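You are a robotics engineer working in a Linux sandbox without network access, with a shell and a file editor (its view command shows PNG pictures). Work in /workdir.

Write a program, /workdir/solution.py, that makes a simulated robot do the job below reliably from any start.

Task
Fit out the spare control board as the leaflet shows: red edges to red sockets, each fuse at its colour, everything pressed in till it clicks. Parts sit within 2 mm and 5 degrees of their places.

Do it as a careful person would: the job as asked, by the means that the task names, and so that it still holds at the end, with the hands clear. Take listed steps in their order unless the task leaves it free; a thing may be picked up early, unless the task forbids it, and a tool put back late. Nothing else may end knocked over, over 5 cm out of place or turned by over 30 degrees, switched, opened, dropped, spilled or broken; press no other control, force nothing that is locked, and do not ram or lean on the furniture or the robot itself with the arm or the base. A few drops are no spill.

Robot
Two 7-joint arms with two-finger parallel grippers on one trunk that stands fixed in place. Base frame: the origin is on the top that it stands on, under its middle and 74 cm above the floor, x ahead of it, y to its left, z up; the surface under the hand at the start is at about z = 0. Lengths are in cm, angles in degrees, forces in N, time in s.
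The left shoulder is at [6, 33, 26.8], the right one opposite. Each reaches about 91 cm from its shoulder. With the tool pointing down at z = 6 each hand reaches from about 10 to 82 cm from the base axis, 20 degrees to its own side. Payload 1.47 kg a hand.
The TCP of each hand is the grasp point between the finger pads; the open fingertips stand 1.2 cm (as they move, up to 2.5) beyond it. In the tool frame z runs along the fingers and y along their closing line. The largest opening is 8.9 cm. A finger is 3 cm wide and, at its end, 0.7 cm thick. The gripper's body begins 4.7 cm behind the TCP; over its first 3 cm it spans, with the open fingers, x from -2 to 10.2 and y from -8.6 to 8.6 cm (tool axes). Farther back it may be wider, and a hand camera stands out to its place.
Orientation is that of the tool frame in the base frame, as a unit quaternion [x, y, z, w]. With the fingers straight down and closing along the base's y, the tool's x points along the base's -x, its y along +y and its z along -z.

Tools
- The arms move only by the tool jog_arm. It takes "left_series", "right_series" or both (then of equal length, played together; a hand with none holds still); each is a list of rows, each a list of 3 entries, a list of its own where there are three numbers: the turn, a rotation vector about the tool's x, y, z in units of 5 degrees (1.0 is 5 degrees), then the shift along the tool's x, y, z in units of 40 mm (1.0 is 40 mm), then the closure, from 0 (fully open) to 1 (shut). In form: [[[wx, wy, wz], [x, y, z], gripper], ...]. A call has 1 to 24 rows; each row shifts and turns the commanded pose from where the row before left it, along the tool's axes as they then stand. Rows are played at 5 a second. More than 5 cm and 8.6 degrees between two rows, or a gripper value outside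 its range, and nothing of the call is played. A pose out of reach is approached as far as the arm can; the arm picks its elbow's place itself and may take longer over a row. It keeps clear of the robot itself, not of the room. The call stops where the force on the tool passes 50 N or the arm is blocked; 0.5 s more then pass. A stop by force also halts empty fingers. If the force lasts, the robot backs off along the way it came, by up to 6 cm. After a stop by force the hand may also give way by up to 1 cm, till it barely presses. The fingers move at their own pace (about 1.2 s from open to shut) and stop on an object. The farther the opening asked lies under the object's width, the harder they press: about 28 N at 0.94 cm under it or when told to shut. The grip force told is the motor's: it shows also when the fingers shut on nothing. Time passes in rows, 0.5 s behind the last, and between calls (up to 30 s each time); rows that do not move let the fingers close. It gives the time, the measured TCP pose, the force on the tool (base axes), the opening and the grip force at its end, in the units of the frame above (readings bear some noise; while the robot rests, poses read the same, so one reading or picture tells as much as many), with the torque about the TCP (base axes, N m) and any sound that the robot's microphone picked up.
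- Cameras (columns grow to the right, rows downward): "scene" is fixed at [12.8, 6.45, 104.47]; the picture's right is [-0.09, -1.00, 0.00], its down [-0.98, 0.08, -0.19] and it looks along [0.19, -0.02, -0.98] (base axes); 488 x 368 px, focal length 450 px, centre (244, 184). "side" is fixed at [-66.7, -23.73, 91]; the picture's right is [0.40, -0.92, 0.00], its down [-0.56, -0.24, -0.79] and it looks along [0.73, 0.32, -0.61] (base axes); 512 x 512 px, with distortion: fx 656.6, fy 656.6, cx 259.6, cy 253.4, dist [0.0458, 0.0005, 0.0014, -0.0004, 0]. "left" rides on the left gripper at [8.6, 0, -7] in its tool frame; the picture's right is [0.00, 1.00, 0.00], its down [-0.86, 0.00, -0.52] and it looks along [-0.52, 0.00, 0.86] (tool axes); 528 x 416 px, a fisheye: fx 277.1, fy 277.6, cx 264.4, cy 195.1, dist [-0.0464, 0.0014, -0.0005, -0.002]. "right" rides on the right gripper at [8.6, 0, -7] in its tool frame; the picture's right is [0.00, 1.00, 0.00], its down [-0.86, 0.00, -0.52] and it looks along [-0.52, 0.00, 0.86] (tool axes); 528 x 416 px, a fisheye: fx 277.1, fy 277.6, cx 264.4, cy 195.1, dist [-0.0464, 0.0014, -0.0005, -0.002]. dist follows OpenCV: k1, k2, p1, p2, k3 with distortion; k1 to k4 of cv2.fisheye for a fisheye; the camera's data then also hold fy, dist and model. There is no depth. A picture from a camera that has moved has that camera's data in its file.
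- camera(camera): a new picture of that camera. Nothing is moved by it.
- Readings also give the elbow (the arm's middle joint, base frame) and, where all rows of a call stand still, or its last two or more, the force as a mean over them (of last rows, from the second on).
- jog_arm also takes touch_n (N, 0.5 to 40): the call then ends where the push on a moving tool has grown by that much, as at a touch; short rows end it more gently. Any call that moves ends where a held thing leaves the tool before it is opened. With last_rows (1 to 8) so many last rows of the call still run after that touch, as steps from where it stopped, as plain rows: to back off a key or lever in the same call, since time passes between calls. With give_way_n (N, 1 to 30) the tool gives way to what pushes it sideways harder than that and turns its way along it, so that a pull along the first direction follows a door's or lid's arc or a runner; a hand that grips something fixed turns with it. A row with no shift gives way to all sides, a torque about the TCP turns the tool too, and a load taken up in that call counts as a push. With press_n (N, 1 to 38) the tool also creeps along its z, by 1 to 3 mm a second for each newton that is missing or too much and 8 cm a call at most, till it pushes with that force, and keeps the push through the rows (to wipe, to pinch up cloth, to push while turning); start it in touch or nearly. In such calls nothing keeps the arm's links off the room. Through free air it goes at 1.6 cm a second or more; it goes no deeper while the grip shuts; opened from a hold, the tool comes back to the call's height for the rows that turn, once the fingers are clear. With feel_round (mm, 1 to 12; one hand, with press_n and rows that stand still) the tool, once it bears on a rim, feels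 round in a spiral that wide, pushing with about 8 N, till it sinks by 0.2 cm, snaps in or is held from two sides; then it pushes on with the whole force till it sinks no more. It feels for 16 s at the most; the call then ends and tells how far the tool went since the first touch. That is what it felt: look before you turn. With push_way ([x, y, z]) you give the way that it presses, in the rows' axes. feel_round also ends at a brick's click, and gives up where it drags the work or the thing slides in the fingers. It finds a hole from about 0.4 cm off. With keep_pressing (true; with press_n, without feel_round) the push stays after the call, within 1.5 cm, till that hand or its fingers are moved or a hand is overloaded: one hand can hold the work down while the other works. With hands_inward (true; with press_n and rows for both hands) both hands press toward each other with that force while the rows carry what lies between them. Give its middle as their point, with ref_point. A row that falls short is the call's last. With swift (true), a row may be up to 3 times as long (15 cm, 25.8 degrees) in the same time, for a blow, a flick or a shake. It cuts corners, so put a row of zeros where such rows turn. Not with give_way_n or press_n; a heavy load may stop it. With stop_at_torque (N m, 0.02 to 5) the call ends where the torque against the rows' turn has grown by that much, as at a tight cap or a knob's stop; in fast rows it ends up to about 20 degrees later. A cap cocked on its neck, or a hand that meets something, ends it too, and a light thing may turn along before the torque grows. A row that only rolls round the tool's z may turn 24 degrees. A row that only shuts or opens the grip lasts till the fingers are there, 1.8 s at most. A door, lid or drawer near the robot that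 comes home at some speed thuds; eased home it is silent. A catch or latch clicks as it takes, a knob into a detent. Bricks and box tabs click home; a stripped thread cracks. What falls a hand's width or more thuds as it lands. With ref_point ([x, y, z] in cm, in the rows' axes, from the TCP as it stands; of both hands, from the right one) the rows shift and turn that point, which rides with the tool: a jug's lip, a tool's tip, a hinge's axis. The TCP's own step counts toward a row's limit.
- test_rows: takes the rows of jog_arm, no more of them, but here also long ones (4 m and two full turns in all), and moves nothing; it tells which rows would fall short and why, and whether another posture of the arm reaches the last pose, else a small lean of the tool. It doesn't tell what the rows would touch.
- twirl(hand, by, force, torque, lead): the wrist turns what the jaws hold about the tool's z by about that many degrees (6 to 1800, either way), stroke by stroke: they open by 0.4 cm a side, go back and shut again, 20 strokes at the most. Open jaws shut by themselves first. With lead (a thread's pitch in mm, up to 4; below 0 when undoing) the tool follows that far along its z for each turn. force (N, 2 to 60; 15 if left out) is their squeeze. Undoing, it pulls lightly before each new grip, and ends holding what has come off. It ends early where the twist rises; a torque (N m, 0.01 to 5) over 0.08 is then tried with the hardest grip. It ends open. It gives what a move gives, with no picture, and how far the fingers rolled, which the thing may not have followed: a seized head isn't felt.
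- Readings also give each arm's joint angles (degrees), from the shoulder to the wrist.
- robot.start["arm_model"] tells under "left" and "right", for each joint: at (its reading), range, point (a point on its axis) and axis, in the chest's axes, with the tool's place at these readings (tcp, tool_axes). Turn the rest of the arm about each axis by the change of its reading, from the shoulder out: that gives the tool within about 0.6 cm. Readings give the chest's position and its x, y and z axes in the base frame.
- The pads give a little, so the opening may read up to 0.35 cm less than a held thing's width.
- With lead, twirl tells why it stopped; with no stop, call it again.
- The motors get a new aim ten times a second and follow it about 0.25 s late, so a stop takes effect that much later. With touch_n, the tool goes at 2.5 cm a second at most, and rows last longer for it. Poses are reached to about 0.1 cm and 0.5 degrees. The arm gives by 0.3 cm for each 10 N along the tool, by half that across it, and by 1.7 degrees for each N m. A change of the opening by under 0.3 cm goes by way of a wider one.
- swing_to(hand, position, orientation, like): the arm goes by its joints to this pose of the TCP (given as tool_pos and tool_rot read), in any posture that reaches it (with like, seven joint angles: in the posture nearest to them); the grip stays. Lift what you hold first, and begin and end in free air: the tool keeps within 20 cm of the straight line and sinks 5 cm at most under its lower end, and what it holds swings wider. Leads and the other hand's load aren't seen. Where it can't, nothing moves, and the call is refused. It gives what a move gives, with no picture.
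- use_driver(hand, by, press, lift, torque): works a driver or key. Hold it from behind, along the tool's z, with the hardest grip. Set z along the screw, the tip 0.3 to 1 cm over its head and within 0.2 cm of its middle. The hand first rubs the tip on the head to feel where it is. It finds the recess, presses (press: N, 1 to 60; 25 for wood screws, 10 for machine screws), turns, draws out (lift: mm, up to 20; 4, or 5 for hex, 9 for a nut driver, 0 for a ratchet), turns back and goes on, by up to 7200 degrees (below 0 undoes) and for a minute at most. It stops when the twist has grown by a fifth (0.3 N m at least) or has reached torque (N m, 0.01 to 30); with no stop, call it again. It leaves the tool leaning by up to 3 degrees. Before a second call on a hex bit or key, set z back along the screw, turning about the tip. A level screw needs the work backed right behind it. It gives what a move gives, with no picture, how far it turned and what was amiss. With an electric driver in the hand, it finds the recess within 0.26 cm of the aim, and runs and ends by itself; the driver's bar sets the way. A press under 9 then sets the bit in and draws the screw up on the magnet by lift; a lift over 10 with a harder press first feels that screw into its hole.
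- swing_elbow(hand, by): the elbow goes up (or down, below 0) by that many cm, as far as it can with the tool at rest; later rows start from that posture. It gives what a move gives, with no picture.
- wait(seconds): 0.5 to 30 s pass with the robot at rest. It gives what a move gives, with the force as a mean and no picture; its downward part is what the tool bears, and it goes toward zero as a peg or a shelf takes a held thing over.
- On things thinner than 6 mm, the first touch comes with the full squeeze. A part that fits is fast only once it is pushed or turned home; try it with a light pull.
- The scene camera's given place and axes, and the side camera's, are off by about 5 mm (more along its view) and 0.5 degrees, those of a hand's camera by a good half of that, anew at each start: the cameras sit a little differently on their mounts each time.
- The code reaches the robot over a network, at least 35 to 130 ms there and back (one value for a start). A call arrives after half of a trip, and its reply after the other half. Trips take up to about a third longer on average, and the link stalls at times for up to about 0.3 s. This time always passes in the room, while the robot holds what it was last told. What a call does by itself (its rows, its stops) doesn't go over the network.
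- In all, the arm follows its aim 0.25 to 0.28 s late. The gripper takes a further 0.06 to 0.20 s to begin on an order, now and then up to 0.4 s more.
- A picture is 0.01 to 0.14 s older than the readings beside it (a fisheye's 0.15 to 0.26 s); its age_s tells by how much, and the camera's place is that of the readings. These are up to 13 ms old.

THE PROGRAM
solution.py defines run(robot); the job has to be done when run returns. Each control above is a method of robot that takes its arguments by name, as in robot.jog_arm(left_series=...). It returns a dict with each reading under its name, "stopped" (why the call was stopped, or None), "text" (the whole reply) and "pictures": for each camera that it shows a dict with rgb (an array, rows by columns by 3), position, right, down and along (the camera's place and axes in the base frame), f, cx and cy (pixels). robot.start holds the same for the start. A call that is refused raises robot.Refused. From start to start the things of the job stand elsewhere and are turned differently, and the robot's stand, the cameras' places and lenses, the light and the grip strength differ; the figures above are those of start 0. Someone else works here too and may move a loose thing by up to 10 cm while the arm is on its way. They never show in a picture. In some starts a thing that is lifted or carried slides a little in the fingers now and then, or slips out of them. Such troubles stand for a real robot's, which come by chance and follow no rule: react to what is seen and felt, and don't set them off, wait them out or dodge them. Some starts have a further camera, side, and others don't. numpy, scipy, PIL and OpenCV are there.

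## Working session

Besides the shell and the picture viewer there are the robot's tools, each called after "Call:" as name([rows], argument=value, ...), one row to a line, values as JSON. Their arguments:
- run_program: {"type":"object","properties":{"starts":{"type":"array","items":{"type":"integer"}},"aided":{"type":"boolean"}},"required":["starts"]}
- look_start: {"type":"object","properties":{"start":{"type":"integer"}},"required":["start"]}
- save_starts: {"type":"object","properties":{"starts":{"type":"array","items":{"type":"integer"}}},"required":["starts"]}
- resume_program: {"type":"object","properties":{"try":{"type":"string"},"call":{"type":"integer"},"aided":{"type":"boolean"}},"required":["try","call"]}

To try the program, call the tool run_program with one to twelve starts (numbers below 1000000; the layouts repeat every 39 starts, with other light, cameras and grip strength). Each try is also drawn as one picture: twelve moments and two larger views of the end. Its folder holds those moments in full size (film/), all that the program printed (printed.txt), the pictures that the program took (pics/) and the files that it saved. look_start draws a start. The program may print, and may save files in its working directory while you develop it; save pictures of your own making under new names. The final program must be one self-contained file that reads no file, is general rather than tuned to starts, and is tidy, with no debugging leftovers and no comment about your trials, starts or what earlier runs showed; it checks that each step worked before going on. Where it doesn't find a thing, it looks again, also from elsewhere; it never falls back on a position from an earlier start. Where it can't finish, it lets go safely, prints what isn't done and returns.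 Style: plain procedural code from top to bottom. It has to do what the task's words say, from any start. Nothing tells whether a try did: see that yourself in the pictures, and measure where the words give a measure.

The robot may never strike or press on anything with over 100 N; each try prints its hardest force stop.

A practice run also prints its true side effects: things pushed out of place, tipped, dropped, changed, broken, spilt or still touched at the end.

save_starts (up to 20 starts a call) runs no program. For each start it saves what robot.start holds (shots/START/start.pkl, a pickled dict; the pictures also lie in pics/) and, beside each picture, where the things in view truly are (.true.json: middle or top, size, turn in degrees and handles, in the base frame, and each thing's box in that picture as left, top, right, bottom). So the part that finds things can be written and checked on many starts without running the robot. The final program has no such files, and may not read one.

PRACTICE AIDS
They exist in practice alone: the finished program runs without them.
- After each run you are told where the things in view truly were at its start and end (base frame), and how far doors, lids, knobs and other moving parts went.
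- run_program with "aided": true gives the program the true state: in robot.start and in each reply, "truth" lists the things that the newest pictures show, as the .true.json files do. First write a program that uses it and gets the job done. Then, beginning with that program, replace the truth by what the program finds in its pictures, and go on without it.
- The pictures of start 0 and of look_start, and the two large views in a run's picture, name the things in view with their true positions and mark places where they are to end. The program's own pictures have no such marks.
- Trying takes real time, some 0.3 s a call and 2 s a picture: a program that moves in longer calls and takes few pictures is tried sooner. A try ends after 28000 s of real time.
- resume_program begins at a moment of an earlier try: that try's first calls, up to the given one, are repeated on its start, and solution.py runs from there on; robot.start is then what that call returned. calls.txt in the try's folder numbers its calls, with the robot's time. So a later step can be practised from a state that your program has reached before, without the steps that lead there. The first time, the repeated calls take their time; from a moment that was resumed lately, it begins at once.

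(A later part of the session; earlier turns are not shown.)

```bash
cd /workdir && cat src/finding.py
```

```text
# ---------------------------------------------------------------- looking round

# For each manner of looking, what the tool's tilts cost.
TILT_COSTS = {"above": {-31: 0, -15: 0.7, 0: 2}, "close": {15: 0, 0: 0.4, 28: 0.8, -20: 1.2},
              "board": {0: 0, 15: 1, -15: 1}}


def sight_cost(cameras, target):
    """Low for camera places from which nothing known stands before the target."""
    ways = cameras - target
    lengths = np.linalg.norm(ways, axis=1)[:, None, None]
    points = target + ways[:, None] / lengths * (2.5 + (lengths - 2.5) * np.linspace(0, 1, 14)[:, None] ** 1.5)
    tall = np.minimum(box_distance(points, state["walls"]).min(1), ball_gap(points, np.zeros(14), stand_balls()))
    return 8 * (tall < 0.3) + 1.5 * (box_distance(points, state["low boxes"]).min(1) < 0)


def view_of(target, distance, manner, earlier=(), hands=HANDS, spread=45):
    """A picture of the target, from a side that the earlier views have not had; None if no hand gets near."""
    off_axis = np.radians({"above": 31, "close": 22, "board": 15}[manner])
    azimuths = np.arange(0, 360, 30) + state["random"].uniform(0, 30)
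    turns = [turn("z", azimuth) @ POINT_DOWN @ turn("y", -tilt) for tilt in TILT_COSTS[manner] for azimuth in azimuths]
    lens = state["camera_in_tool"]["left"][:3, 3]
    for reach in (distance, distance + 8, distance + 18):
        local = lens + reach * np.array([-np.sin(off_axis), 0, np.cos(off_axis)])
        poses = np.array([frame(rot, target - rot @ local) for rot in turns])
        cameras = poses[:, :3, :3] @ lens + poses[:, :3, 3]
        penalties = np.repeat(list(TILT_COSTS[manner].values()), len(azimuths)) + sight_cost(cameras, target)
        for view in earlier:
            alike = np.clip((cameras - target) @ unit(view["camera"][:3, 3] - target) / reach, -1, 1)
            penalties += np.maximum(0, spread - np.degrees(np.arccos(alike))) / 3
        options = []
        for hand in sorted(hands, key=lambda hand: hand != state["active"]):
            if not options or options[0][0] > 4.5:
                found = find_postures(hand, poses, [[0, 0, 0.8, 2.6]], state["parking"][other_hand(hand)], 1.2, 7)
                for T, (postures, costs), penalty in zip(poses, found, penalties):
                    way = np.abs((postures - joints_of(hand)) * [1, 1, 1, 1, 0.7, 0.7, 0.4]).max(1) / 60
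                    totals = 0.6 * costs + way + penalty + 1.0 * (hand != state["active"])
                    if len(totals) and penalty < 8:
                        options.append((totals.min(), hand, T, postures[np.argsort(totals)]))
                options.sort(key=lambda option: option[0])
        for _, hand, T, postures in options[:3]:
            take_up(hand)
            if state["closure"][hand] < 1:
                set_gap(hand, 0)
            if travel(hand, T, postures):
                return look(hand)
    return None


def note_room(views):
    """Finds the leaflet anew, and lists it with the walls round the bench and the room behind and over the mast."""
    board, leaflet = state["board"], find_leaflet(views)
    state["leaflet"] = leaflet
    state["walls"] = [(board @ frame(None, [0, 92, 0]), np.array([300, 50, 300])),
                      (board @ frame(None, [-111, 0, 0]), np.array([50, 300, 300])),
                      (board @ frame(None, [95, 32, 13]), np.array([28, 12, 14])),
                      (frame(None, [-62, 0, 0]), np.array([50, 22, 300])),
                      (frame(None, [0, 0, 130]), np.array([300, 300, 50])),
                      (leaflet @ PANEL @ frame(None, [0, 16.2, -0.2]), np.array([21, 16.3, 0.5])),
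                      (leaflet @ frame(None, [0, 5, 6.7]), np.array([21, 5, 6.6]))]


def first_look():
    """Finds the board and the leaflet, with the hands high and their cameras turned this way and that."""
    views = [make_view(name, picture) for name, picture in state["readings"]["pictures"].items()]
    for hand in HANDS:
        state["closure"][hand] = 1.0
    wrist = frame(None, [0, 0, -17])
    high = {hand: shifted(T, max(0, 30 - T[2, 3]) * UP) for hand, T in state["tool"].items()}
    for pitch, roll in ((35, 0), (10, 25), (10, -25), (-20, 0)):
        for hand in HANDS:
            jog(hand, high[hand] @ wrist @ frame(turn("x", roll) @ turn("y", pitch)) @ inverse(wrist), step=3)
            views.append(look(hand))
        state["board"] = find_board(views)
        if state["board"] is not None:
            note_room(views)
            return views
    return None


def board_views(hand):
    """Close pictures of the board from three sides, each of which improves what is known of the camera's mount."""
    views = []
    for _ in range(3):
        view = view_of(apply(state["board"], [0, 0, 1.5]), 15, "board", views, [hand], 30)
        if view is not None:
            sight_board(view, [(ROUGH, 5), (MEDIUM, 4), (FINE, 5)])
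            calibrate()
            views.append(view)
    return views


def recalibrate(close, views):
    """Fits the board anew in its close views, now that the mounts are nearly known; the fingertips help."""
    for hand in HANDS:
        sight_fingertips(hand, views)
    for _ in range(3):
        state["sightings"] = {hand: [] for hand in HANDS}
        for view in close:
            sight_board(view, [(MEDIUM, 3), (FINE, 6)])
        calibrate()
    trace("calibrated", state["fingertips"], state["mount"])


def survey(views, first_time=False):
    """Looks over the whole bench, finds the holders and maps what else lies there."""
    close = []
    for hand, places in zip(HANDS, ([(-27, -12), (-27, 10), (0, 10)], [(0, -14), (27, -12), (27, 10)])):
        if first_time:
            close += board_views(hand)
        targets = [np.maximum(apply(state["board"], [x, y, 0]), [14, -np.inf, 0]) for x, y in places]
        views += filter(None, [view_of(target, 30, "above") for target in targets])
    views = [view for view in views if view["name"] in HANDS] + close
    if first_time:
        recalibrate(close, views)
        for view in views:
            view["camera"] = view["nominal"] @ state["mount"][view["name"]]
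        note_room(views)
    state["holders"], state["tried"] = find_holders(views), []
    clear_map()
    update_map(views)
    note_obstacles()


def glance(at):
    """Maps the surroundings of a place anew."""
    update_map(list(filter(None, [view_of(at * [1, 1, 0], 30, "above")])))
    note_obstacles()


def settled(kind, T):
    """The pose levelled, where it is nearly so, and set on what it lies on."""
    model, rises = MODELS[kind], np.arange(-0.34, 0.35, 0.02)
    middle = apply(T, middle_of(model))
    rot = T[:3, :3] @ tilting(unit(T[2, :3] * (np.abs(T[2, :3]) > 0.075)), T[2, :3])
    levelled = frame(rot, middle - rot @ middle_of(model))
    ground = solids_near([BENCH] + scenery(state["parts"]), middle, radius_of(kind) + 4)
    gaps = separation([shifted(levelled, rise * UP) for rise in rises], model, ground)
    lowest = (gaps.min(1, initial=9) > -0.015).argmax()
    sure = lowest > 0 and (gaps[lowest - 1].argmin() == 0 or abs(rises[lowest]) < 0.15)
    return shifted(levelled, sure * rises[lowest] * UP)


def refit(part, views, spread):
    """Fits a part that lies still to new views, and tells whether it is there."""
    kind, T, screens = part["kind"], part["pose"], scenery([part])
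    for levels in ([(ROUGH, 3), (MEDIUM, 3)], [(FINE, 4)]):
        T = settled(kind, T)
        anchor = (T, 30 * firmness_of([spread, spread, 0.04], [2, 2, 40 * spread]))
        T = fit(MODELS[kind], T, views, levels, anchor, screens)[0]
    verdict = judge(kind, T, views, screens)
    trace("refit", part, (T, verdict))
    distance, angle = apart(T, part["pose"])
    likely = verdict["fine"] > 0.15 and verdict["hue"] > 0.75 and verdict["lead"] > 0.1
    there = verdict["good"] or (likely and distance < 0.15 and angle < 3)
    if there:
        part["pose"] = T
    return there


def loose_parts():
    return [part for part in state["parts"] if not part["seated"]]


def forget(part):
    state["parts"] = [other for other in state["parts"] if other is not part]


def lose(part, at):
    """Notes that a part is not where it was thought to be, and where to look for it first."""
    forget(part)
    state["hints"].append((part["kind"], np.array(at)))
    state["tried"] = [place for place in state["tried"] if np.linalg.norm(place - at) > 15]


def still_wanted(kind):
    return COUNTS[kind] - sum(part["kind"] == kind and part["seated"] for part in state["parts"])


def is_new_part(kind, T, verdict):
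    """Whether a part in this pose is clearly seen, and is none of the things already known."""
    middle = apply(T, middle_of(MODELS[kind]))
    known = any(np.linalg.norm(middle - centre_of(part)) < 1 for part in state["parts"])
    buried = len(solids_near(scenery(), middle, 0.01)[0])
    clear = verdict["good"] and verdict["fine"] > 0.35 and verdict["hue"] > 0.35
    return clear and verdict["gain"] > 60 * radius_of(kind) ** 2 and not known and not buried


def identify(views, near):
    """The part that best explains the strange thing near this point, or None."""
    steps = np.arange(-2, 2.1, 0.1)
    points = grid(near[0] + steps, near[1] + steps, near[2:])[:, :, 0]
    areas = np.mean([[sampled(view, layer * view["judged"], points).sum() / 100 for layer in cv2.split(view["strange"])]
                     for view in views], 0)
    best, most = None, 0
    for kind in KEY_COLOURS:
        own, known = hue_layer(areas, kind), sum(part["kind"] == kind for part in state["parts"])
        wanted = still_wanted(kind) and (known < COUNTS[kind] or own > 0.3 * areas[0])
        coloured = own > 0.25 * min(1.0, 0.3 * areas[0]) + 0.4 * areas[1:].max()
        plain = (kind in DRIVERS or kind == "radio module") and areas[1:].max() < 0.35 * areas[0]
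        if wanted and (coloured or plain) and areas[0] > 0.5 * min(radius_of(kind), 3) ** 2:
            T = recognise(views, near, kind)
            verdict = judge(kind, T, views, scenery())
            trace("identify", (kind, near, areas), (T, verdict))
            if is_new_part(kind, T, verdict) and verdict["gain"] > most:
                best, most = {"kind": kind, "pose": T, "seated": False}, verdict["gain"]
    return best


def close_views(at, size):
    """Pictures from two sides of a thing of this radius."""
    views = []
    for _ in range(2):
        views += filter(None, [view_of(at, 13 + 1.6 * size, "close", views)])
    return views


def inspect(at, size):
    """Looks closely at a place, and brings what is known of the things there up to date."""
    state["tried"].append(at)
    views = close_views(at, size)
    if len(views) < 2:
        return
    for holder in state["holders"]:
        if np.abs(apply(inverse(holder["pose"]), at)[:2] / (11, 8)).max() < 1:
            T, share = fit_flat(MODELS[holder["kind"]], holder["pose"], views, scenery([holder]))
            holder["pose"] = T if share > 0.15 else holder["pose"]
    for part in loose_parts():
        if np.linalg.norm((centre_of(part) - at)[:2]) < 4 and not refit(part, views, 0.2):
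            forget(part)
    update_map(views)
    done = []
    for _ in range(4):
        peaks = [peak for peak in map_peaks(state["map"]["layers"][..., 0], 0.5, 0.15)[0]
                 if np.linalg.norm((peak - at)[:2]) < 3.5 + size
                 and all(np.linalg.norm(peak - other) > 1.5 for other in done)]
        if not peaks:
            break
        peak = min(peaks, key=lambda peak: np.linalg.norm(peak - at))
        part = identify(views, peak)
        if part is None or np.linalg.norm(centre_of(part) - peak) < radius_of(part["kind"]):
            done.append(peak)
        if part is not None:
            same = [other for other in loose_parts() if other["kind"] == part["kind"]]
            if len(same) >= still_wanted(part["kind"]):
                forget(same[0])
            state["parts"].append(part)
            refit(part, views, 0.1)
            update_map(views)
    for part in loose_parts():
        part["inspected"] = part.get("inspected") or np.linalg.norm((centre_of(part) - at)[:2]) < 1 + 1.2 * size
    note_obstacles()


def likeliest_place(kind):
    """Where on the map a part of this kind most likely lies, and how likely."""
    layers, sigma = state["map"]["layers"], 0.45 * radius_of(kind)
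    own = hue_layer(layers, kind)
    layer = own + (0.6 * layers[..., 0] - 0.5 * layers[..., 1:].max(-1) if kind == "radio module"
                   else 0.1 * layers[..., 0])
    places, heights = map_peaks(layer, sigma, 0.02)
    for place in state["tried"]:
        heights = heights * np.where(np.linalg.norm((places - place)[:, :2], axis=1) < 2.5, 0.15, 1)
    return (places[heights.argmax()], heights.max()) if len(places) else (None, 0)


def least_seen_place():
    chart = state["map"]
    local = apply(inverse(state["board"]), chart["points"])
    unseen = chart["inside"] * np.exp(-chart["weight"] / 0.15) * (np.abs(local[..., :2]) < (44, 26)).all(-1)
    unseen = blur(unseen, 3 / CELL) * state["random"].uniform(0.5, 1, unseen.shape)
    return chart["points"].reshape(-1, 3)[unseen.argmax()]


def check_board():
    """Inspects whatever unknown thing lies on the board."""
    for _ in range(3):
        peaks = [peak for peak in map_peaks(state["map"]["layers"][..., 0], 0.5, 0.4)[0]
                 if (np.abs(apply(inverse(state["board"]), peak)[:2]) < (10, 7)).all()
                 and all(np.linalg.norm((peak - place)[:2]) > 1.5 for place in state["tried"])]
        if peaks:
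            inspect(peaks[0], 1.5)


def check_seat(kind, at):
    """Looks for a part lost at this place on its own socket, where its colours may not stand out from the board's."""
    seats = [state["board"] @ frame(None, place) for other, place, _ in STEPS if other == kind]
    seat, model = seats[-still_wanted(kind)], MODELS[kind]
    if sum(part["kind"] == kind for part in state["parts"]) == COUNTS[kind] or np.linalg.norm(seat[:2, 3] - at[:2]) > 5:
        return
    views, screens = close_views(seat[:3, 3] + UP, radius_of(kind)), scenery()
    if len(views) < 2:
        return
    update_map(views)
    poses = [recognise(views, seat[:3, 3] + UP, kind)]
    for T in (seat, shifted(seat, 0.5 * UP)):
        anchor = (T, 30 * firmness_of(0.4, 15))
        poses.append(fit(model, T, views, [(ROUGH, 4), (MEDIUM, 4), (FINE, 4)], anchor, screens)[0])
    verdicts = [judge(kind, T, views, screens) for T in poses]
    for T, verdict in sorted(zip(poses, verdicts), key=lambda pair: -pair[1]["fine"] * pair[1]["gain"]):
        trace("identify", (kind, at, UP), (T, verdict))
        if is_new_part(kind, T, verdict) and verdict["share"] + verdict["fine"] > 1.42:
            state["parts"].append({"kind": kind, "pose": T, "seated": False, "inspected": True})
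            return


def find_part(kind):
    """A loose part of this kind, seen from close by; None if it is nowhere to be found."""
    while state["hints"]:
        lost, at = state["hints"].pop()
        glance(at)
        check_board()
        check_seat(lost, at)
    for attempt in range(1, 30):
        known = [part for part in loose_parts() if part["kind"] == kind]
        part = min(known, key=lambda part: apart(part["pose"], state["board"])[0], default=None)
        place, likelihood = likeliest_place(kind)
        if part is not None and part.get("inspected"):
            return part
        if part is not None:
            part["inspected"] = True
            inspect(centre_of(part), radius_of(kind))
        elif attempt % 10 == 0:
            survey([])
        elif place is None or (likelihood < 0.1 and attempt % 2):
            glance(least_seen_place())
        else:
            inspect(place, radius_of(kind))
    return None
```

```bash
cd /workdir && cat src/vision.py src/search.py
```

```text
# ---------------------------------------------------------------- fitting box models to pictures

FAR = np.float32(1e4)
FACE_NORMALS = np.repeat(np.eye(3), 2, 0) * np.tile([-1, 1], 3)[:, None]


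def bounding_corners(model):
    lo, hi = model["bounds"]
    return lo + SIGNS * (hi - lo)


def middle_of(model):
    return sum(model["bounds"]) / 2


def blur(image, sigma):
    return cv2.GaussianBlur(image, (0, 0), sigma, borderType=cv2.BORDER_REPLICATE).reshape(image.shape)


def sample_rays(view, density):
    """Rays (3, rows, columns) through the whole picture; staggered, so that straight edges fall evenly."""
    cache = state.setdefault("rays", {})
    key = (view["name"], density)
    if key not in cache:
        v, u = np.indices((int(view["rgb"].shape[0] * density), int(view["rgb"].shape[1] * density)))
        pixels = np.dstack([u + (v * 0.618) % 1, v + (u * 0.618) % 1]) / density - 0.5
        cache[key] = np.ascontiguousarray(rays(view["lens"], pixels).transpose(2, 0, 1), np.float32)
    return cache[key]


def window_round(view, points, pad):
    """The pixel box (left, top, right, bottom) that holds these points, or None if they are out of view."""
    local = apply(inverse(view["camera"]), points)
    pixels = project(view["lens"], np.vstack([local, (local + local[::-1][np.argsort(local[:, 0])]) / 2]))
    size = np.array(view["rgb"].shape[1::-1])
    lo = np.clip(np.floor((pixels.min(0) - pad) / 4) * 4, 0, size).astype(int)
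    hi = np.clip(np.ceil((pixels.max(0) + pad) / 4) * 4, 0, size).astype(int)
    return (*lo, *hi) if (hi - lo).min() >= 12 and local[:, 2].max() > 1 else None


def cast(model, T, view, window, density):
    """Depth and box number for each ray of the window; also the rays and their origin in the model's frame."""
    left, top, right, bottom = (int(edge * density) for edge in window)
    camera = inverse(T) @ view["camera"]
    along = np.tensordot(camera[:3, :3].astype(np.float32), sample_rays(view, density)[:, top:bottom, left:right], 1)
    reciprocal = 1 / (along + np.float32(1e-12))
    local = apply(inverse(camera), model["corners"])
    pixels = (project(view["lens"], local) + 0.5) * density - [left, top]
    span = (pixels.max(1) - pixels.min(1)).max(1, keepdims=True)
    pad = 1.5 + span * span / (1000 * density)
    size = [right - left, bottom - top]
    first = np.clip(pixels.min(1) - pad, 0, size).astype(int)
    last = np.clip(pixels.max(1) + pad + 1, 0, size).astype(int)
    lo = (model["lo"] - camera[:3, 3]).astype(np.float32)[..., None, None]
    hi = (model["hi"] - camera[:3, 3]).astype(np.float32)[..., None, None]
    depth = np.full(size[::-1], FAR)
    number = np.full(size[::-1], -1, np.int32)
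    for i in np.flatnonzero((last > first).all(1) & (local[..., 2].max(1) > 0.5)):
        area = np.s_[first[i, 1]:last[i, 1], first[i, 0]:last[i, 0]]
        a, b = lo[i] * reciprocal[(slice(None),) + area], hi[i] * reciprocal[(slice(None),) + area]
        enter = np.minimum(a, b).max(0)
        hit = (enter < np.maximum(a, b).min(0)) & (enter < depth[area]) & (enter > 0)
        np.copyto(depth[area], enter, where=hit)
        number[area][hit] = i
    return depth, number, along, camera[:3, 3].astype(np.float32)


def make_patches(views, model, T, pad, screens=()):
    """The pieces of the views round a model, with the (model, pose) pairs that may hide some of it."""
    windows = [window_round(view, apply(T, bounding_corners(model)), pad) for view in views]
    return [{"view": view, "window": window, "screens": list(screens) + view["fingers"], "layers": {}}
            for view, window in zip(views, windows) if window is not None]


def patch_layer(patch, scale, density):
    """The patch's pixels at a scale, their weights, and the depth of what may hide the model."""
    if (scale, density) not in patch["layers"]:
        view, (left, top, right, bottom) = patch["view"], patch["window"]
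        size = (int((right - left) * scale), int((bottom - top) * scale))
        image = cv2.resize(view["rgb"][top:bottom, left:right], size, interpolation=cv2.INTER_AREA)
        usable = cv2.resize(view["usable"][top:bottom, left:right], size, interpolation=cv2.INTER_AREA)
        depth = np.full((size[1] * density, size[0] * density), FAR)
        for model, T in patch["screens"]:
            depth = np.minimum(depth, cast(model, T, view, patch["window"], scale * density)[0])
        patch["layers"][scale, density] = image, usable, depth
    return patch["layers"][scale, density]


def colour_priors(model, T, groups, up):
    """Expected colour of each (material, face) group, and how firmly it is held: shade and gloss are loose."""
    albedo = model["colours"][groups // 6]
    facing = FACE_NORMALS[groups % 6] @ T[:3, :3].T @ up
    expected = albedo * (0.74 + 0.26 * facing)[:, None]
    gloss = np.where(facing > 0.6, 0.5, 0.07) + 0.6 * (np.ptp(albedo, axis=1) < 0.1 * albedo.max(1)) * albedo[:, 0]
    spread = (0.4 ** 2 * albedo[:, :, None] * albedo[:, None, :] + (gloss ** 2)[:, None, None]
              + 0.06 ** 2 * np.eye(3))
    return expected, 0.06 ** 2 * np.linalg.inv(spread)


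def compare(model, T, patch, level, slopes=True):
    """Draws the model into the patch in the best fitting colours and tells how well that matches.

    Gives the cost with and without the model, and the normal equations for a nudge about the model's origin.
    """
    scale, density, sigma, sharpen = level
    view = patch["view"]
    image, usable, screen = patch_layer(patch, scale, density)
    height, width = usable.shape
    depth, number, along, origin = cast(model, T, view, patch["window"], scale * density)
    hit = (number >= 0) & (depth < screen + 0.1)
    if hit.sum() < 6:
        return None

    def shrink(layers):
        return cv2.resize(layers.astype(np.float32), (width, height), interpolation=cv2.INTER_AREA)

    hidden = cv2.dilate(shrink((number >= 0) & ~hit), np.ones((3, 3), np.uint8))
    mask = (usable * (hidden < 0.1))[..., None]
    boxes, direction = number[hit], along[:, hit].T
    entry = (np.where(direction > 0, model["lo"][boxes], model["hi"][boxes]) - origin) / (direction + 1e-12)
    axis = entry.argmax(1)
    faces = 2 * axis + (direction[np.arange(len(axis)), axis] < 0)
    groups, members = np.unique(model["material"][boxes] * 6 + faces, return_inverse=True)
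    count = len(groups)
    label = np.full(hit.shape, count)
    label[hit] = members
    rows, columns = np.nonzero(hit)
    cover = np.bincount(((rows // density) * width + columns // density) * count + members,
                        minlength=height * width * count).reshape(height, width, count)
    cover = cover.astype(np.float32) / density ** 2
    if "ground" in patch and not sharpen:
        behind = shrink(patch["ground"])
    else:
        outside = (cv2.dilate(shrink(number >= 0), np.ones((3, 3), np.uint8)) < 0.05) * usable + 1e-5
        outside = np.dstack([image * outside[..., None], outside]).astype(np.float32)
        behind = blur(outside, 2.0) + 0.02 * cv2.blur(outside, (21, 21))
        behind = behind[..., :3] / behind[..., 3:]

    def filtered(layers, own):
        layers = blur(blur(layers, own) * mask if own else layers * mask, sigma)
        return (layers - sharpen * blur(layers, 2.0)).reshape(height * width, -1)

    lens_blur = 0.62 * scale
    empty = 1 - blur(cover.sum(2), lens_blur)[..., None]
    target, basis = filtered(image - empty * behind, 0), filtered(cover, lens_blur)
    expected, firmness = colour_priors(model, T, groups, view["up"])
    firmness = firmness * (0.5 * (basis ** 2).sum(0) + 0.02)[:, None, None]
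    prior = np.zeros((count, 3, count, 3))
    prior[np.arange(count), :, np.arange(count), :] = firmness
    prior = prior.reshape(3 * count, 3 * count)
    tolerance = 0.22 * (1 - 0.65 * sharpen)
    weight = np.ones((height * width, 1), np.float32)
    for _ in range(2):
        system = np.kron(basis.T @ (basis * weight), np.eye(3)) + prior
        colours = np.linalg.solve(system, (basis.T @ (target * weight)).ravel() + prior @ expected.ravel())
        residual = target - basis @ colours.reshape(-1, 3).astype(np.float32)
        squared = (residual ** 2).sum(1, keepdims=True) / tolerance ** 2
        weight = 1 / np.sqrt(1 + squared)
    off = colours - expected.ravel()
    plain = 2 * np.sqrt(1 + (filtered(image - behind, 0) ** 2).sum(1) / tolerance ** 2) - 2
    misfit, odd_colours = 2 * np.sqrt(1 + squared[:, 0]) - 2, off @ prior @ off / tolerance ** 2
    own = empty.ravel() < 0.97
    materials = (cover * mask).reshape(-1, count) @ np.eye(len(model["names"]), dtype=np.float32)[groups // 6]
    result = {"cost": float(misfit.sum() + odd_colours), "plain": float(plain.sum()),
              "contrast": float(plain[own].sum()), "gain": float((plain - misfit)[own].sum() - odd_colours),
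              "tints": materials.T ** 2 @ np.c_[tint_of(image).reshape(-1, 2), np.ones(len(own))] / scale ** 2}
    if not slopes:
        return result

    palette = np.vstack([colours.reshape(-1, 3), np.zeros(3)]).astype(np.float32)
    to_camera = inverse(view["camera"]) @ T
    change = np.zeros((height * width, 18), np.float32)
    for axis, (down, right) in enumerate(((0, 1), (1, 0))):
        rows, columns = np.nonzero(label[down:, right:] != label[:label.shape[0] - down, :label.shape[1] - right])
        pair = (rows, columns), (rows + down, columns + right)
        shades = [palette[label[at]] + (label[at] == count)[:, None] * behind[at[0] // density, at[1] // density]
                  for at in pair]
        second = depth[pair[1]] < depth[pair[0]]
        at = rows + down * second, columns + right * second
        point = origin + along[:, at[0], at[1]].T * depth[at][:, None]
        local = apply(to_camera, point)
        moved = project(view["lens"], local[:, None] + 0.01 * np.vstack([np.zeros(3), view["camera"][:3, :3]]))
        flow = (moved[:, 1:, axis] - moved[:, :1, axis]) * (100 * scale)
        flow = np.hstack([flow, np.cross(point @ T[:3, :3].T, flow)])
        values = ((shades[0] - shades[1])[:, :, None] * flow[:, None, :] / (2 * density)).reshape(-1, 18)
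        for at in pair:
            np.add.at(change, (at[0] // density) * width + at[1] // density, values.astype(np.float32))
    J = filtered(change.reshape(height, width, 18), lens_blur).reshape(-1, 3, 6)
    weighted = (J * weight[:, :, None]).reshape(-1, 6)
    coupling = (basis.T @ weighted.reshape(-1, 18)).reshape(3 * count, 6)
    result["H"] = (weighted.T @ J.reshape(-1, 6) - coupling.T @ np.linalg.solve(system, coupling)) / tolerance ** 2
    result["g"] = weighted.T @ residual.ravel() / tolerance ** 2
    return result


# Levels of detail: picture scale, rays per pixel and side, extra blur, and how much of the smooth part is dropped.
COARSE, ROUGH, MEDIUM, FINE = (0.25, 2, 1.6, 0.0), (0.5, 1, 1.3, 0.0), (0.5, 2, 0.7, 0.6), (1, 2, 0.6, 0.95)


def firmness_of(shift, degrees):
    """Information matrix for these standard deviations (one number or one per axis)."""
    return np.diag(1 / np.r_[np.broadcast_to(shift, 3), np.radians(np.broadcast_to(degrees, 3))] ** 2)


def in_axes(information, T):
    """An information matrix that was given in the axes of T, in the outer axes."""
    turned = np.kron(np.eye(2), T[:3, :3])
    return turned @ information @ turned.T


def refine(model, T, patches, levels, anchor=None):
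    """Gauss-Newton on the pose. anchor is (pose, information): what is known beforehand.

    Gives the pose, the last comparison of each patch, and the information about the pose.
    """
    known, information = anchor or (T, np.zeros((6, 6)))
    results, H = [], np.zeros((6, 6))
    for level, rounds in levels:
        best, least, step = T, np.inf, np.zeros(6)
        for _ in range(rounds):
            trial = [r for r in (compare(model, T, patch, level) for patch in patches) if r]
            if not trial:
                return best, results, H
            off = difference(known, T)
            cost = sum(r["cost"] for r in trial) + off @ information @ off
            if cost > 1.02 * least:
                step = 0.35 * step
            else:
                best, least, results, H = T, cost, trial, sum(r["H"] for r in trial)
                to_middle = np.eye(6)
                to_middle[:3, 3:] = np.cross(T[:3, :3] @ middle_of(model), np.eye(3))
                damping = to_middle.T @ firmness_of(0.8, 25) @ to_middle
                step = 1.3 * np.linalg.solve(H + information + damping, sum(r["g"] for r in trial) + information @ off)
            T = nudged(best, step)
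            if step @ H @ step < 0.0003 * sum(r["plain"] for r in results):
                break
    return T, results, H
# ---------------------------------------------------------------- finding the board, the leaflet and the holders

def tint_of(rgb):
    """Warm-cold and green-purple shares of a colour; shadows leave them as they are."""
    red, green, blue = np.moveaxis(np.log(rgb + 0.04), -1, 0)
    return np.stack([red - blue, 2.5 * (green - (red + blue) / 2)], -1).astype(np.float32)


BENCH_TINT, GREY_TINT, PAPER_TINT = tint_of(TABLE_COLOUR), np.float32([0.08, 0]), np.float32([0.28, 0.05])
PANEL = frame(turn("x", 55), [0, -9.65, 0])


def near_tint(view, tint, spread):
    return np.exp(-(((view["tint"] - tint) / spread) ** 2).sum(-1) ** 2).astype(np.float32)


def open_view(view):
    """1 where the robot's own parts leave the view free."""
    if "open" not in view:
        height, width = view["usable"].shape
        along = sample_rays(view, 0.5)
        hidden = np.zeros(along.shape[1:], bool)
        for model, T in view["fingers"]:
            hidden |= cast(model, T, view, (0, 0, width, height), 0.5)[1] >= 0
        for centre, radius in zip(apply(inverse(view["camera"]), view["robot"][:, :3]), view["robot"][:, 3]):
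            if centre @ centre > (radius + 1) ** 2:
                hidden |= np.tensordot(centre.astype(np.float32), along, 1) > np.sqrt(centre @ centre - radius ** 2)
        hidden = cv2.dilate(hidden.astype(np.uint8), np.ones((5, 5), np.uint8))
        view["open"] = view["usable"] * (1 - cv2.resize(hidden, (width, height)))
    return view["open"]


def sampled(view, image, points):
    """The image's values where the view shows these points (rows, columns, 3), else 0."""
    local = apply(inverse(view["camera"]), points)
    pixels = np.where(local[..., 2:] > 1, project(view["lens"], local), -9).astype(np.float32)
    return cv2.remap(np.asarray(image, np.float32), pixels, None, cv2.INTER_LINEAR)


def grid(*axes):
    return np.stack(np.meshgrid(*axes, indexing="ij"), -1)


def find_plates(views, height, zones, evidence, count):
    """The likeliest poses, up to a half turn, of a plate made of nested rectangles (half sizes, outermost first).

    evidence gives, for a view, a picture with one layer for each zone.
    """
    cell = 0.7
    points = grid(np.arange(-25, 90, cell), np.arange(-70, 80, cell), [height])[:, :, 0]
    layers, seen = 0, 0.3
    for view in views:
        toward = view["camera"][:3, 3] - points
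        weight = np.maximum(toward[..., 2], 0) * (40 / np.linalg.norm(toward, axis=-1)) ** 3 / 40
        layers = layers + sampled(view, evidence(view) * open_view(view)[..., None], points) * weight[..., None]
        seen = seen + sampled(view, open_view(view), points) * weight
    layers = (layers / seen[..., None]).astype(np.float32)
    offsets = grid(*[np.arange(-20, 21) * cell] * 2)
    yaws, scores = np.arange(0, 180, 5), []
    for yaw in yaws:
        inside = [(np.abs(offsets @ turn("z", yaw)[:2, :2]) < zone).all(-1) for zone in zones] + [False]
        scores.append(sum(cv2.filter2D(layers[..., i], -1, np.float32(inside[i] & ~np.bool_(inside[i + 1])))
                          for i in range(len(zones))) / inside[0].sum())
    scores, found = np.array(scores), []
    for _ in range(count):
        k, i, j = np.unravel_index(scores.argmax(), scores.shape)
        found.append((frame(turn("z", yaws[k]), points[i, j] * [1, 1, 0]), scores[k, i, j]))
        scores[:, np.linalg.norm(points - points[i, j], axis=-1) < 10] = -1
    return found


def fit_flat(model, T, views, screens=()):
    """Fits a thing that lies flat on the bench; gives its pose and the share of the contrast that it explains."""
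    levels = [(ROUGH, 5), (MEDIUM, 3)]
    T, results, _ = fit(model, T, views, levels, (T, firmness_of([3, 3, 0.01], [0.02, 0.02, 10])), screens)
    return T, 1 - sum(r["cost"] for r in results) / sum(r["plain"] for r in results) if results else 0


def best_views(views, T, count):
    """Those views that show the surroundings of this pose largest."""
    points = apply(T, grid([-7, 0, 7], [-4, 0, 4], [1.0])[:, :, 0])
    sizes = [sampled(view, open_view(view), points).mean() ** 2 * (view["camera"][2, 3] * view["lens"]["f"][0] ** 2)
             / np.linalg.norm(view["camera"][:3, 3] - T[:3, 3]) ** 3 for view in views]
    return [views[i] for i in np.argsort(sizes)[::-1][:count] if sizes[i] > 0.2 * max(sizes)]


def board_evidence(view):
    bench, grey = near_tint(view, BENCH_TINT, 0.2), near_tint(view, GREY_TINT, 0.2)
    green = np.clip((view["tint"][..., 1] - view["tint"][..., 0]) * 3, 0, 1)
    return np.dstack([(bench - green) / 2, grey - bench, 2 * green - bench])


def find_board(views):
    (T, score), = find_plates(views, 1.3, [(11.5, 8), (10, 6.6), (8.2, 5.2)], board_evidence, 1)
    if score < 0.15:
        return None
    views = best_views(views, T, 2)
    fits = [fit_flat(MODELS["board"], T @ frame(turn("z", yaw)), views) for yaw in (0, 180)]
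    fits.sort(key=lambda found: -found[1])
    trace("board", score, fits)
    return fits[0][0] if fits[0][1] > max(0.2, fits[1][1] + 0.04) else None


def find_leaflet(views):
    """Shifts and turns the leaflet's slanting panel, behind the board, till it covers paper and no bench."""
    spots = grid(np.arange(-22.5, 23, 1.0), [-1.5, -0.5, 0.5, 1.5, 4, 7, 10, 13, 16], [0.0]).reshape(-1, 3)
    inside = (np.abs(spots[:, 0]) < 21) & (spots[:, 1] > 0)
    spots = np.where(spots[:, 1:2] > 0, apply(PANEL, spots), spots + PANEL[:3, 3])
    layers = [(near_tint(view, PAPER_TINT, 0.17) - near_tint(view, BENCH_TINT, 0.2)) * open_view(view)
              for view in views]
    T = state["board"] @ frame(None, [0, 31, 0])
    for step, count in ((2.0, 6), (0.6, 3), (0.2, 2)):
        steps = grid(*[np.arange(-count, count + 1) * step] * 3).reshape(-1, 3)
        poses = np.array([T @ frame(turn("z", 2 * yaw), [x, y, 0]) for x, y, yaw in steps])
        points = spots @ poses[:, :3, :3].transpose(0, 2, 1) + poses[:, None, :3, 3]
        paper = sum(sampled(view, blur(layer, 1 + step), points) for view, layer in zip(views, layers))
        T = poses[np.argmax(paper @ np.where(inside, 0.5, -1))]
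    return T


def holder_evidence(view):
    bench, grey = near_tint(view, BENCH_TINT, 0.2), near_tint(view, GREY_TINT, 0.14)
    return np.dstack([(bench - grey) / 2, 2 * grey - 1 - bench])


def find_holders(views):
    holders = []
    for T, score in find_plates(views, 0.5, [(10, 7), (8.5, 5.5)], holder_evidence, 2):
        if score > 0.15:
            near = best_views(views, T, 2)
            fits = [(kind, *fit_flat(MODELS[kind], T @ frame(turn("z", yaw)), near))
                    for kind in ("driver holder", "module holder") for yaw in (0, 180)]
            trace("holder", score, fits)
            kind, pose, _ = max(fits, key=lambda found: found[2])
            holders.append({"kind": kind, "pose": pose})
    return holders
```

```bash
cd /workdir && cat src/job.py
```

```text
# ---------------------------------------------------------------- taking, fitting and laying down parts

ATTEMPTS = 20
# Where to try in turn to get the pins in: how far along the hand camera's view, and how far across it.
SEARCH = [(0, 0), (0.15, 0), (-0.15, 0), (0, 0.14), (0, -0.14)]


def hover(hand, tool, postures):
    """Brings the tool to a stand above this pose, in a posture from which it can go straight down to it."""
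    take_up(hand)
    goal = raised(tool, HOVER)
    above, reached = solve_postures(hand, goal, postures)
    above = above[reached][:4]
    costs = np.abs(above - joints_of(hand)).max(1) / 100 + np.arange(len(above)) / 2
    return travel(hand, goal, above[np.argsort(costs)])


def back_off(hand, height=5.0):
    jog(hand, raised(state["tool"][hand], height), step=1.5, touch_n=15)


def height_over(hand, goal):
    return state["tool"][hand][2, 3] - goal[2, 3]


def holds(hand, move):
    return -0.4 < state["readings"][hand + "_finger_gap"] - move["width"] < 0.3


def carries(hand, move):
    """Whether the fingers still have the part, though maybe not as they took it."""
    return holds(hand, move) or state["readings"][hand + "_finger_gap"] > 0.15


def let_go(hand, move, part, tight=False):
    """Opens the fingers a little and lifts them clear."""
    part["pose"] = state["tool"][hand] @ part["in_hand"]
    set_gap(hand, opening_for(max(move["width"], state["readings"][hand + "_finger_gap"]), tight))
    state["held"][hand] = None
    state["parts"].append(part)
    back_off(hand)


def note_held(part, move, sure_way):
    """Notes how the part lies in the shut fingers; sure_way is the direction along which its place is best known."""
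    tool, gripped = state["tool"][move["hand"]], move["centre"]
    in_hand = inverse(tool) @ part["pose"]
    rot = tilting(in_hand[:3, move["axis"]], [0, np.sign(in_hand[1, move["axis"]]), 0]) @ in_hand[:3, :3]
    part["in_hand"] = frame(rot, apply(in_hand, gripped) * [1, 0, 1] - rot @ gripped)
    part["sure way"] = sure_way @ tool[:3, :3]
    state["held"][move["hand"]] = part


def bear_down(hand, move, goal):
    """Sets the nearly shut fingertips on the circuit board round a low shield, so that they get all of its height."""
    set_gap(hand, move["width"] + 0.2)
    creep(hand, raised(goal, -0.25), step=0.05, touch_n=2.5)
    trace("pushed", hand, goal)


def pull_out(hand, goal, height):
    """Draws the held part straight up to this height over its seat."""
    for _ in range(4):
        if height_over(hand, goal) < height - 0.2:
            jog(hand, shifted(state["tool"][hand], (height - height_over(hand, goal)) * UP), step=0.2)


def pick(part, move):
    """Takes the part and lifts it; tells whether it is in the hand."""
    hand = move["hand"]
    if not hover(hand, part["pose"] @ move["tool"], move["postures"][0]):
        return False
    opening = opening_for(move["width"], tight=state["clicked"])
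    set_gap(hand, opening)
    for height, spread in ((4.0, 0.25), (1.0, 0.08)):
        stopped = creep(hand, raised(part["pose"] @ move["tool"], height))["stopped"]
        if stopped or not refit(part, [look(hand)], spread):
            back_off(hand, HOVER - height)
            lose(part, centre_of(part))
            return False
    goal = part["pose"] @ move["tool"]
    touched = creep(hand, raised(goal, 0.5), raised(goal, min(0, move["bite"] - 0.3)), step=0.25, touch_n=5)["stopped"]
    if touched and 0.03 < height_over(hand, goal) < 0.4:
        creep(hand, raised(goal, -0.06), step=0.1, touch_n=12)
    trace("at grasp", hand, goal)
    if apart(state["tool"][hand], goal)[0] < 0.4:
        if part["kind"] == "radio module" and move["width"] < 2:
            bear_down(hand, move, goal)
        set_gap(hand, 0)
    if not holds(hand, move):
        set_gap(hand, opening)
        back_off(hand)
        lose(part, centre_of(part))
        return False
    note_held(part, move, UP)
    forget(part)
    note_obstacles()
    if state["clicked"]:
        pull_out(hand, goal, 1.0)
    back_off(hand)
    return True


def hand_over(part, give):
    """Passes the held part to the other hand; tells whether that one now holds it."""
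    take, model = give["taker"], MODELS[part["kind"]]
    first, second = give["hand"], take["hand"]
    if not travel(first, give["meeting"] @ give["tool"], give["meeting_postures"][0]) or not holds(first, give):
        return False
    views = [look(first)]
    if not measure_held(part, views[0]):
        return False
    tool = state["tool"][first]
    part["pose"] = tool @ part["in_hand"]
    set_gap(second, take["width"] + 1.0)
    before = drawn_back(part["pose"] @ take["tool"], MEETING_GAP)
    if not travel(second, before, solve_postures(second, before, give["meeting_postures"][1])[0]):
        return False
    for distance in (3.0, 1.0):
        if creep(second, drawn_back(part["pose"] @ take["tool"], distance), touch_n=4)["stopped"]:
            break
        views = [views[0], look(second)]
        anchor = (part["pose"], 30 * in_axes(firmness_of([0.15, 0.04, 0.15], [1, 6, 1]), tool))
        part["pose"] = fit(model, part["pose"], views, [(MEDIUM, 3), (FINE, 4)], anchor, views[0]["fingers"])[0]
        trace("meeting", part, (difference(part["pose"], anchor[0]), judge(part["kind"], part["pose"], views[1:], views[0]["fingers"])))
    else:
        goal = part["pose"] @ take["tool"]
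        creep(second, goal, step=0.25, touch_n=3)
        trace("at grasp", second, goal)
        if apart(state["tool"][second], goal)[0] < 0.25 and holds(first, give):
            set_gap(second, 0)
    taken = holds(second, take)
    if taken:
        note_held(part, take, tool[:3, 1])
        state["held"][first] = None
    set_gap(*((first, opening_for(give["width"])) if taken else (second, opening_for(take["width"]))))
    jog(second, before, step=2, touch_n=10)
    take_up(second if taken else first)
    return taken


def measure_held(part, view):
    """Finds in the hand's own view where the part sits in the fingers; tells whether it is as it should be."""
    kind = part["kind"]
    model, tool, screens = MODELS[kind], view["tool"], scenery()
    known = tool @ part["in_hand"]
    loose = 30 * in_axes(firmness_of([0.4, 0.06, 0.4], [1.5, 12, 1.5]), tool)
    T = fit(model, known, [view], [(ROUGH, 4), (MEDIUM, 4)], (known, loose), screens, 20)[0]
    ray = unit(apply(T, middle_of(model)) - view["camera"][:3, 3])
    slid = np.linalg.norm(np.cross(ray, apply(T, middle_of(model)) - apply(known, middle_of(model))))
    way = tool[:3, :3] @ part["sure way"]
    loose[:3, :3] += 30 * np.outer(way, way) / (0.04 + max(0, slid - 0.1)) ** 2
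    T = fit(model, T, [view], [(MEDIUM, 2), (FINE, 5)], (known, loose), screens)[0]
    hardly_visible, patches = view["gap"] < 0.8, make_patches([view], model, known, 20, screens)
    if patches and not hardly_visible:
        firm = 30 * in_axes(firmness_of([0.06, 0.04, 0.06], [1, 1.5, 1]), tool)
        unmoved = fit(model, known, [view], [(MEDIUM, 2), (FINE, 4)], (known, firm), screens)[0]
        results = [compare(model, pose, patches[0], FINE, False) for pose in (T, unmoved)]
        if all(results) and results[0]["cost"] > 0.89 * results[1]["cost"]:
            T, slid = unmoved, 0
    verdict = judge(kind, T, [view], screens)
    trace("held", part, (inverse(tool) @ T, slid, verdict))
    if hardly_visible:
        recognised = verdict["share"] > 0.5 and slid > 0.25
    else:
        recognised = verdict["share"] > 0.3 and (kind not in DRIVERS or verdict["hue"] > 0.25)
        recognised |= max(verdict["share"], verdict["fine"]) > 0.1 and verdict["hue"] > 0.75 and slid < 0.2
    if recognised:
        part["in_hand"] = inverse(tool) @ T
    return recognised or hardly_visible


def aim_at_seat(part, move):
    """The tool pose that seats the held part, as the hand's camera shows part and board; None if the part is lost."""
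    view = look(move["hand"])
    if not holds(move["hand"], move) or not measure_held(part, view):
        return None
    screens = scenery()[1:] + [(MODELS[part["kind"]], view["tool"] @ part["in_hand"])]
    anchor = (state["board"], 50 * firmness_of([0.08, 0.08, 0.04], 0.15))
    board = fit(MODELS["board"], state["board"], [view], [(MEDIUM, 2), (FINE, 3)], anchor, screens)[0]
    goal = board @ inverse(state["board"]) @ move["goal"] @ inverse(part["in_hand"])
    trace("over seat", move["hand"], (goal, board))
    return goal


def push_in(hand, goal, entry, force, spiral):
    """Lowers the pins into the socket and presses; where they bear on its rim, they feel for the holes."""
    above = shifted(goal, (entry + 0.15) * UP)
    for _ in range(3):
        creep(hand, above)
        if np.linalg.norm(difference(state["tool"][hand], above)[:2]) < 0.07:
            break
    trace("at grasp", hand, goal)
    state["clicked"] = False
    creep(hand, shifted(goal, -0.1 * UP), step=0.1, touch_n=5)
    trace("pushed", hand, goal)
    pressing = {"rest": 5, "press_n": force, "push_way": (-state["tool"][hand][2, :3]).tolist()}
    if not state["clicked"] and height_over(hand, goal) > 0.2:
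        jog(hand, feel_round=spiral, **pressing)
        trace("pushed", hand, goal)
    if not state["clicked"] and height_over(hand, goal) < entry - 0.2:
        jog(hand, **pressing)
        trace("pushed", hand, goal)


def insert(part, move, rim):
    """Lines the held part up over its seat and pushes it in; tells whether it clicked in its place."""
    hand, entry, in_rows = move["hand"], rim - move["goal"][2, 3], part["kind"] in ON_PIN_ROWS
    creep(hand, shifted(move["goal"] @ inverse(part["in_hand"]), (entry + 2.2) * UP))
    goal = aim_at_seat(part, move)
    at_first = part["in_hand"]
    for along, across in SEARCH:
        if goal is not None:
            creep(hand, shifted(goal, (entry + 0.45) * UP))
            goal = aim_at_seat(part, move)
        if goal is None or height_over(hand, goal) > entry + 0.9 or apart(part["in_hand"], at_first)[1] > 15:
            return False
        sideways = unit(goal[:3, 1] * [1, 1, 0])
        offset = along * np.cross(sideways, UP) + (0.4 if in_rows else 1) * across * sideways
        push_in(hand, shifted(goal, offset), entry, 20 if part["kind"] == "host module" else 15, 1.5 if in_rows else 2)
        beside = in_rows and abs(difference(state["tool"][hand], goal)[:3] @ sideways) > 0.16
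        if state["clicked"] and not beside and height_over(hand, goal) < 0.55:
            return True
        pull_out(hand, goal, entry + 0.45)
    return False


def set_down(part, move, pose):
    """Lowers the held part to this pose till it touches, and lets go."""
    hand = move["hand"]
    creep(hand, raised(pose @ inverse(part["in_hand"]), 1.5))
    measure_held(part, look(hand))
    goal = pose @ inverse(part["in_hand"])
    creep(hand, raised(goal, 0.5))
    for _ in range(2):
        creep(hand, raised(goal, -0.3), step=0.15, touch_n=3)
        if height_over(hand, goal) < 0.2:
            break
    let_go(hand, move, part)


def press_home(part):
    """Presses on the part with the shut fingertips; tells whether it clicked."""
    top = apply(part["pose"], MODELS[part["kind"]]["bounds"][1] * UP)
    fingers = make_model(finger_boxes(0)[:2] + finger_boxes(0)[3:5])
    tools = np.array([frame(turn("z", heading(part["pose"]) + yaw) @ POINT_DOWN, top + finger_tip(0) * UP)
                      for yaw in range(0, 360, 30)])
    risks = risk_of(separation(tools, fingers, solids_near([BENCH] + scenery([part]), top, 5)))
    grasps = [{"cost": risk, "tool": inverse(part["pose"]) @ tool, "width": 0} for risk, tool in zip(risks, tools)]
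    for move in with_hands(grasps, [part["pose"]])[:2]:
        hand, goal = move["hand"], part["pose"] @ move["tool"]
        if hover(hand, goal, move["postures"][0]):
            set_gap(hand, 0)
            jog(hand, shifted(goal, UP), touch_n=6)
            look(hand)
            jog(hand, shifted(goal, 0.3 * UP), shifted(goal, -1.5 * UP), step=0.15, touch_n=20)
            back_off(hand)
            break
    return state["clicked"]


def shove(part):
    """Pushes the part a little way, so that it lies differently; it has to be looked for afterwards."""
    move = plan_shove(part)
    trace("shove", part, move)
    if move is not None and hover(move["hand"], move["start"], move["postures"]):
        hand = move["hand"]
        set_gap(hand, 0)
        creep(hand, raised(move["start"], 0.6), touch_n=4)
        creep(hand, move["start"], step=0.2, touch_n=4)
        if height_over(hand, move["start"]) < 0.3:
            creep(hand, move["end"], step=0.3, touch_n=4)
        back_off(hand)
    lose(part, centre_of(part))


def near_seat(part, seat):
    middle = middle_of(MODELS[part["kind"]])
    offset = apply(part["pose"], middle) - apply(seat, middle)
    trace("off seat", part, (np.linalg.norm(offset[:2]), offset[2], apart(part["pose"], seat)[1]))
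    return np.linalg.norm(offset[:2]) < 0.3 and offset[2] < 0.7 and apart(part["pose"], seat)[1] < 10


def sits_true(part, seat):
    """Whether a part that has clicked is neither beside its socket nor aslant; after many setbacks, more will do."""
    offset = apply(inverse(seat), centre_of(part)) - middle_of(MODELS[part["kind"]])
    slant, slack = np.degrees(np.arccos(min(1, part["pose"][2, 2]))), 1 + max(0, state["setbacks"] - 3) / 4
    trace("sits", offset, slant)
    if part["kind"] in ON_PIN_ROWS and (abs(offset[0]) > 0.14 * slack or slant > 4.5 * slack):
        return False
    return np.linalg.norm(offset[:2]) < 0.2 * slack


def shows_seated(part, seat, views, least_hue):
    """Whether the views show the part in its seat, the right way round."""
    model, screens = MODELS[part["kind"]], scenery([part])
    anchor = (seat, 30 * firmness_of([0.3, 0.3, 0.06], 8))
    part["pose"] = fit(model, seat, views, [(ROUGH, 3), (MEDIUM, 3), (FINE, 4)], anchor, screens)[0]
    verdict = judge(part["kind"], part["pose"], views, screens)
    trace("seated", part, verdict)
    alike = (verdict["good"] or verdict["share"] > 0.3) and verdict["hue"] > least_hue
    return alike and verdict["lead"] > -0.1 and near_seat(part, seat)


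def confirm_seated(part, seat):
    """Looks at a part that has clicked, if need be from elsewhere too; tells whether it sits right."""
    if shows_seated(part, seat, [look(state["active"])], 0.56) and sits_true(part, seat):
        return True
    if shows_seated(part, seat, close_views(seat[:3, 3] + UP, radius_of(part["kind"])), 0.4):
        return sits_true(part, seat)
    lose(part, seat[:3, 3])
    return False


def put_aside(part, move, pose):
    """Lays the part, if it is still held, on a free spot, the same side up as in this pose."""
    hand = move["hand"]
    jog(hand, rest=4)
    part["pose"] = state["tool"][hand] @ part["in_hand"]
    spots, spot_costs = free_spots(part, 48)
    poses = spots @ resting_pose(part["kind"], pose[2, :3])
    costs, postures = arm_options(hand, poses @ inverse(part["in_hand"]), move["width"])
    ways = np.array([apart(T, part["pose"]) for T in poses])
    costs += spot_costs + ways @ [1 / 15, 1 / 120]
    for i in np.argsort(costs)[:3]:
        tool = poses[i] @ inverse(part["in_hand"])
        if carries(hand, move) and hover(hand, tool, postures[i]) and carries(hand, move):
            set_down(part, move, poses[i])
            return
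    if carries(hand, move):
        jog(hand, shifted(state["tool"][hand], -state["tool"][hand][2, 3] * UP), step=0.4, touch_n=3)
        let_go(hand, move, part)
    state["held"][hand] = None
    lose(part, state["tool"][hand][:3, 3])


def carry(part, move, rim):
    """Takes the part to its seat or to a better spot; tells whether it now sits in its seat."""
    if not pick(part, move):
        return False
    if "taker" in move:
        origin = part["pose"]
        if not hand_over(part, move):
            put_aside(part, move, origin)
            return False
        move = move["taker"]
    hand, goal = move["hand"], move["goal"]
    over_goal = holds(hand, move) and hover(hand, goal @ inverse(part["in_hand"]), move["postures"][-1])
    if not (over_goal and holds(hand, move)):
        put_aside(part, move, goal)
    elif not move["fitting"]:
        set_down(part, move, goal)
    elif insert(part, move, rim):
        let_go(hand, move, part, tight=True)
        return confirm_seated(part, goal)
    else:
        back_off(hand, 4.0)
        put_aside(part, move, goal)
        state["hints"].append((part["kind"], goal[:3, 3]))
    return False


def advance(part, place, rim):
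    """Brings the part one move nearer to its place; tells whether it now sits there."""
    for seat in seat_poses(part["kind"], place):
        if near_seat(part, seat) and state["clicked"] and sits_true(part, seat):
            return True
        if near_seat(part, seat) and not state["clicked"] and press_home(part):
            return confirm_seated(part, seat)
    moved, move = plan_move(part, place)
    trace("plan", moved, move)
    if move is None or (move["cost"] > 18 and state["setbacks"] % 2 == 0):
        shove(part)
        return False
    return carry(moved, move, rim)


def empty_hands():
    """Lays down whatever is still held after a mishap."""
    for hand, part in state["held"].items():
        if part is not None:
            back_off(hand)
            put_aside(part, {"hand": hand, "width": state["readings"][hand + "_finger_gap"]}, part["pose"])


def fit_part(kind, place, rim):
    """Finds a part of this kind and fits it in its place; tells whether that worked."""
    state["clicked"] = False
    for attempt in range(ATTEMPTS):
        state["setbacks"], state["wall margin"] = max(0, attempt - 1), WALL_MARGINS[0]
        try:
            part = find_part(kind)
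            if part is None:
                return False
            if advance(part, place, rim):
                part["seated"] = True
                part["pose"] = min(seat_poses(kind, place), key=lambda seat: apart(seat, part["pose"])[1])
                return True
        except (state["robot"].Refused, np.linalg.LinAlgError, ValueError) as mishap:
            trace("mishap", kind, mishap)
            print(f"Trouble with the {kind}: {mishap}")
            empty_hands()
    return False


def prepare(robot):
    state.clear()
    state.update(robot=robot, readings=dict(robot.start), random=np.random.default_rng(0), clicked=False, setbacks=0,
                 active="left", parts=[], holders=[], hints=[], tried=[], closure={hand: 0.0 for hand in HANDS},
                 held={hand: None for hand in HANDS}, mount={hand: np.eye(4) for hand in HANDS},
                 sightings={hand: [] for hand in HANDS}, fingertips={})
    state["wall margin"] = WALL_MARGINS[0]
    state["tool"] = {hand: tool_pose(hand) for hand in HANDS}
    state["arms"] = {hand: read_arm_model(hand) for hand in HANDS}
    pictures = robot.start["pictures"]
    state["camera_in_tool"] = {hand: inverse(tool_pose(hand)) @ camera_frame(pictures[hand]) for hand in HANDS}


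def look_round():
    """Gets to know the bench and the large parts on it; tells whether the board was found."""
    views = first_look()
    if views is None:
        return False
    note_obstacles()
    state["parking"] = {hand: choose_parking(hand) for hand in HANDS}
    survey(views, first_time=True)
    views.clear()
    for kind in ("fan bridge", "host module"):
        find_part(kind)
    check_board()
    return True


def run(robot):
    prepare(robot)
    if not look_round():
        print("The board was not found; nothing is fitted.")
        return
    for number, step in enumerate(STEPS):
        if not fit_part(*step):
            print("Not fitted:", ", ".join(kind for kind, _, _ in STEPS[number:]))
            break
    else:
        print("All parts are fitted.")
    for hand in HANDS:
        park(hand)
```

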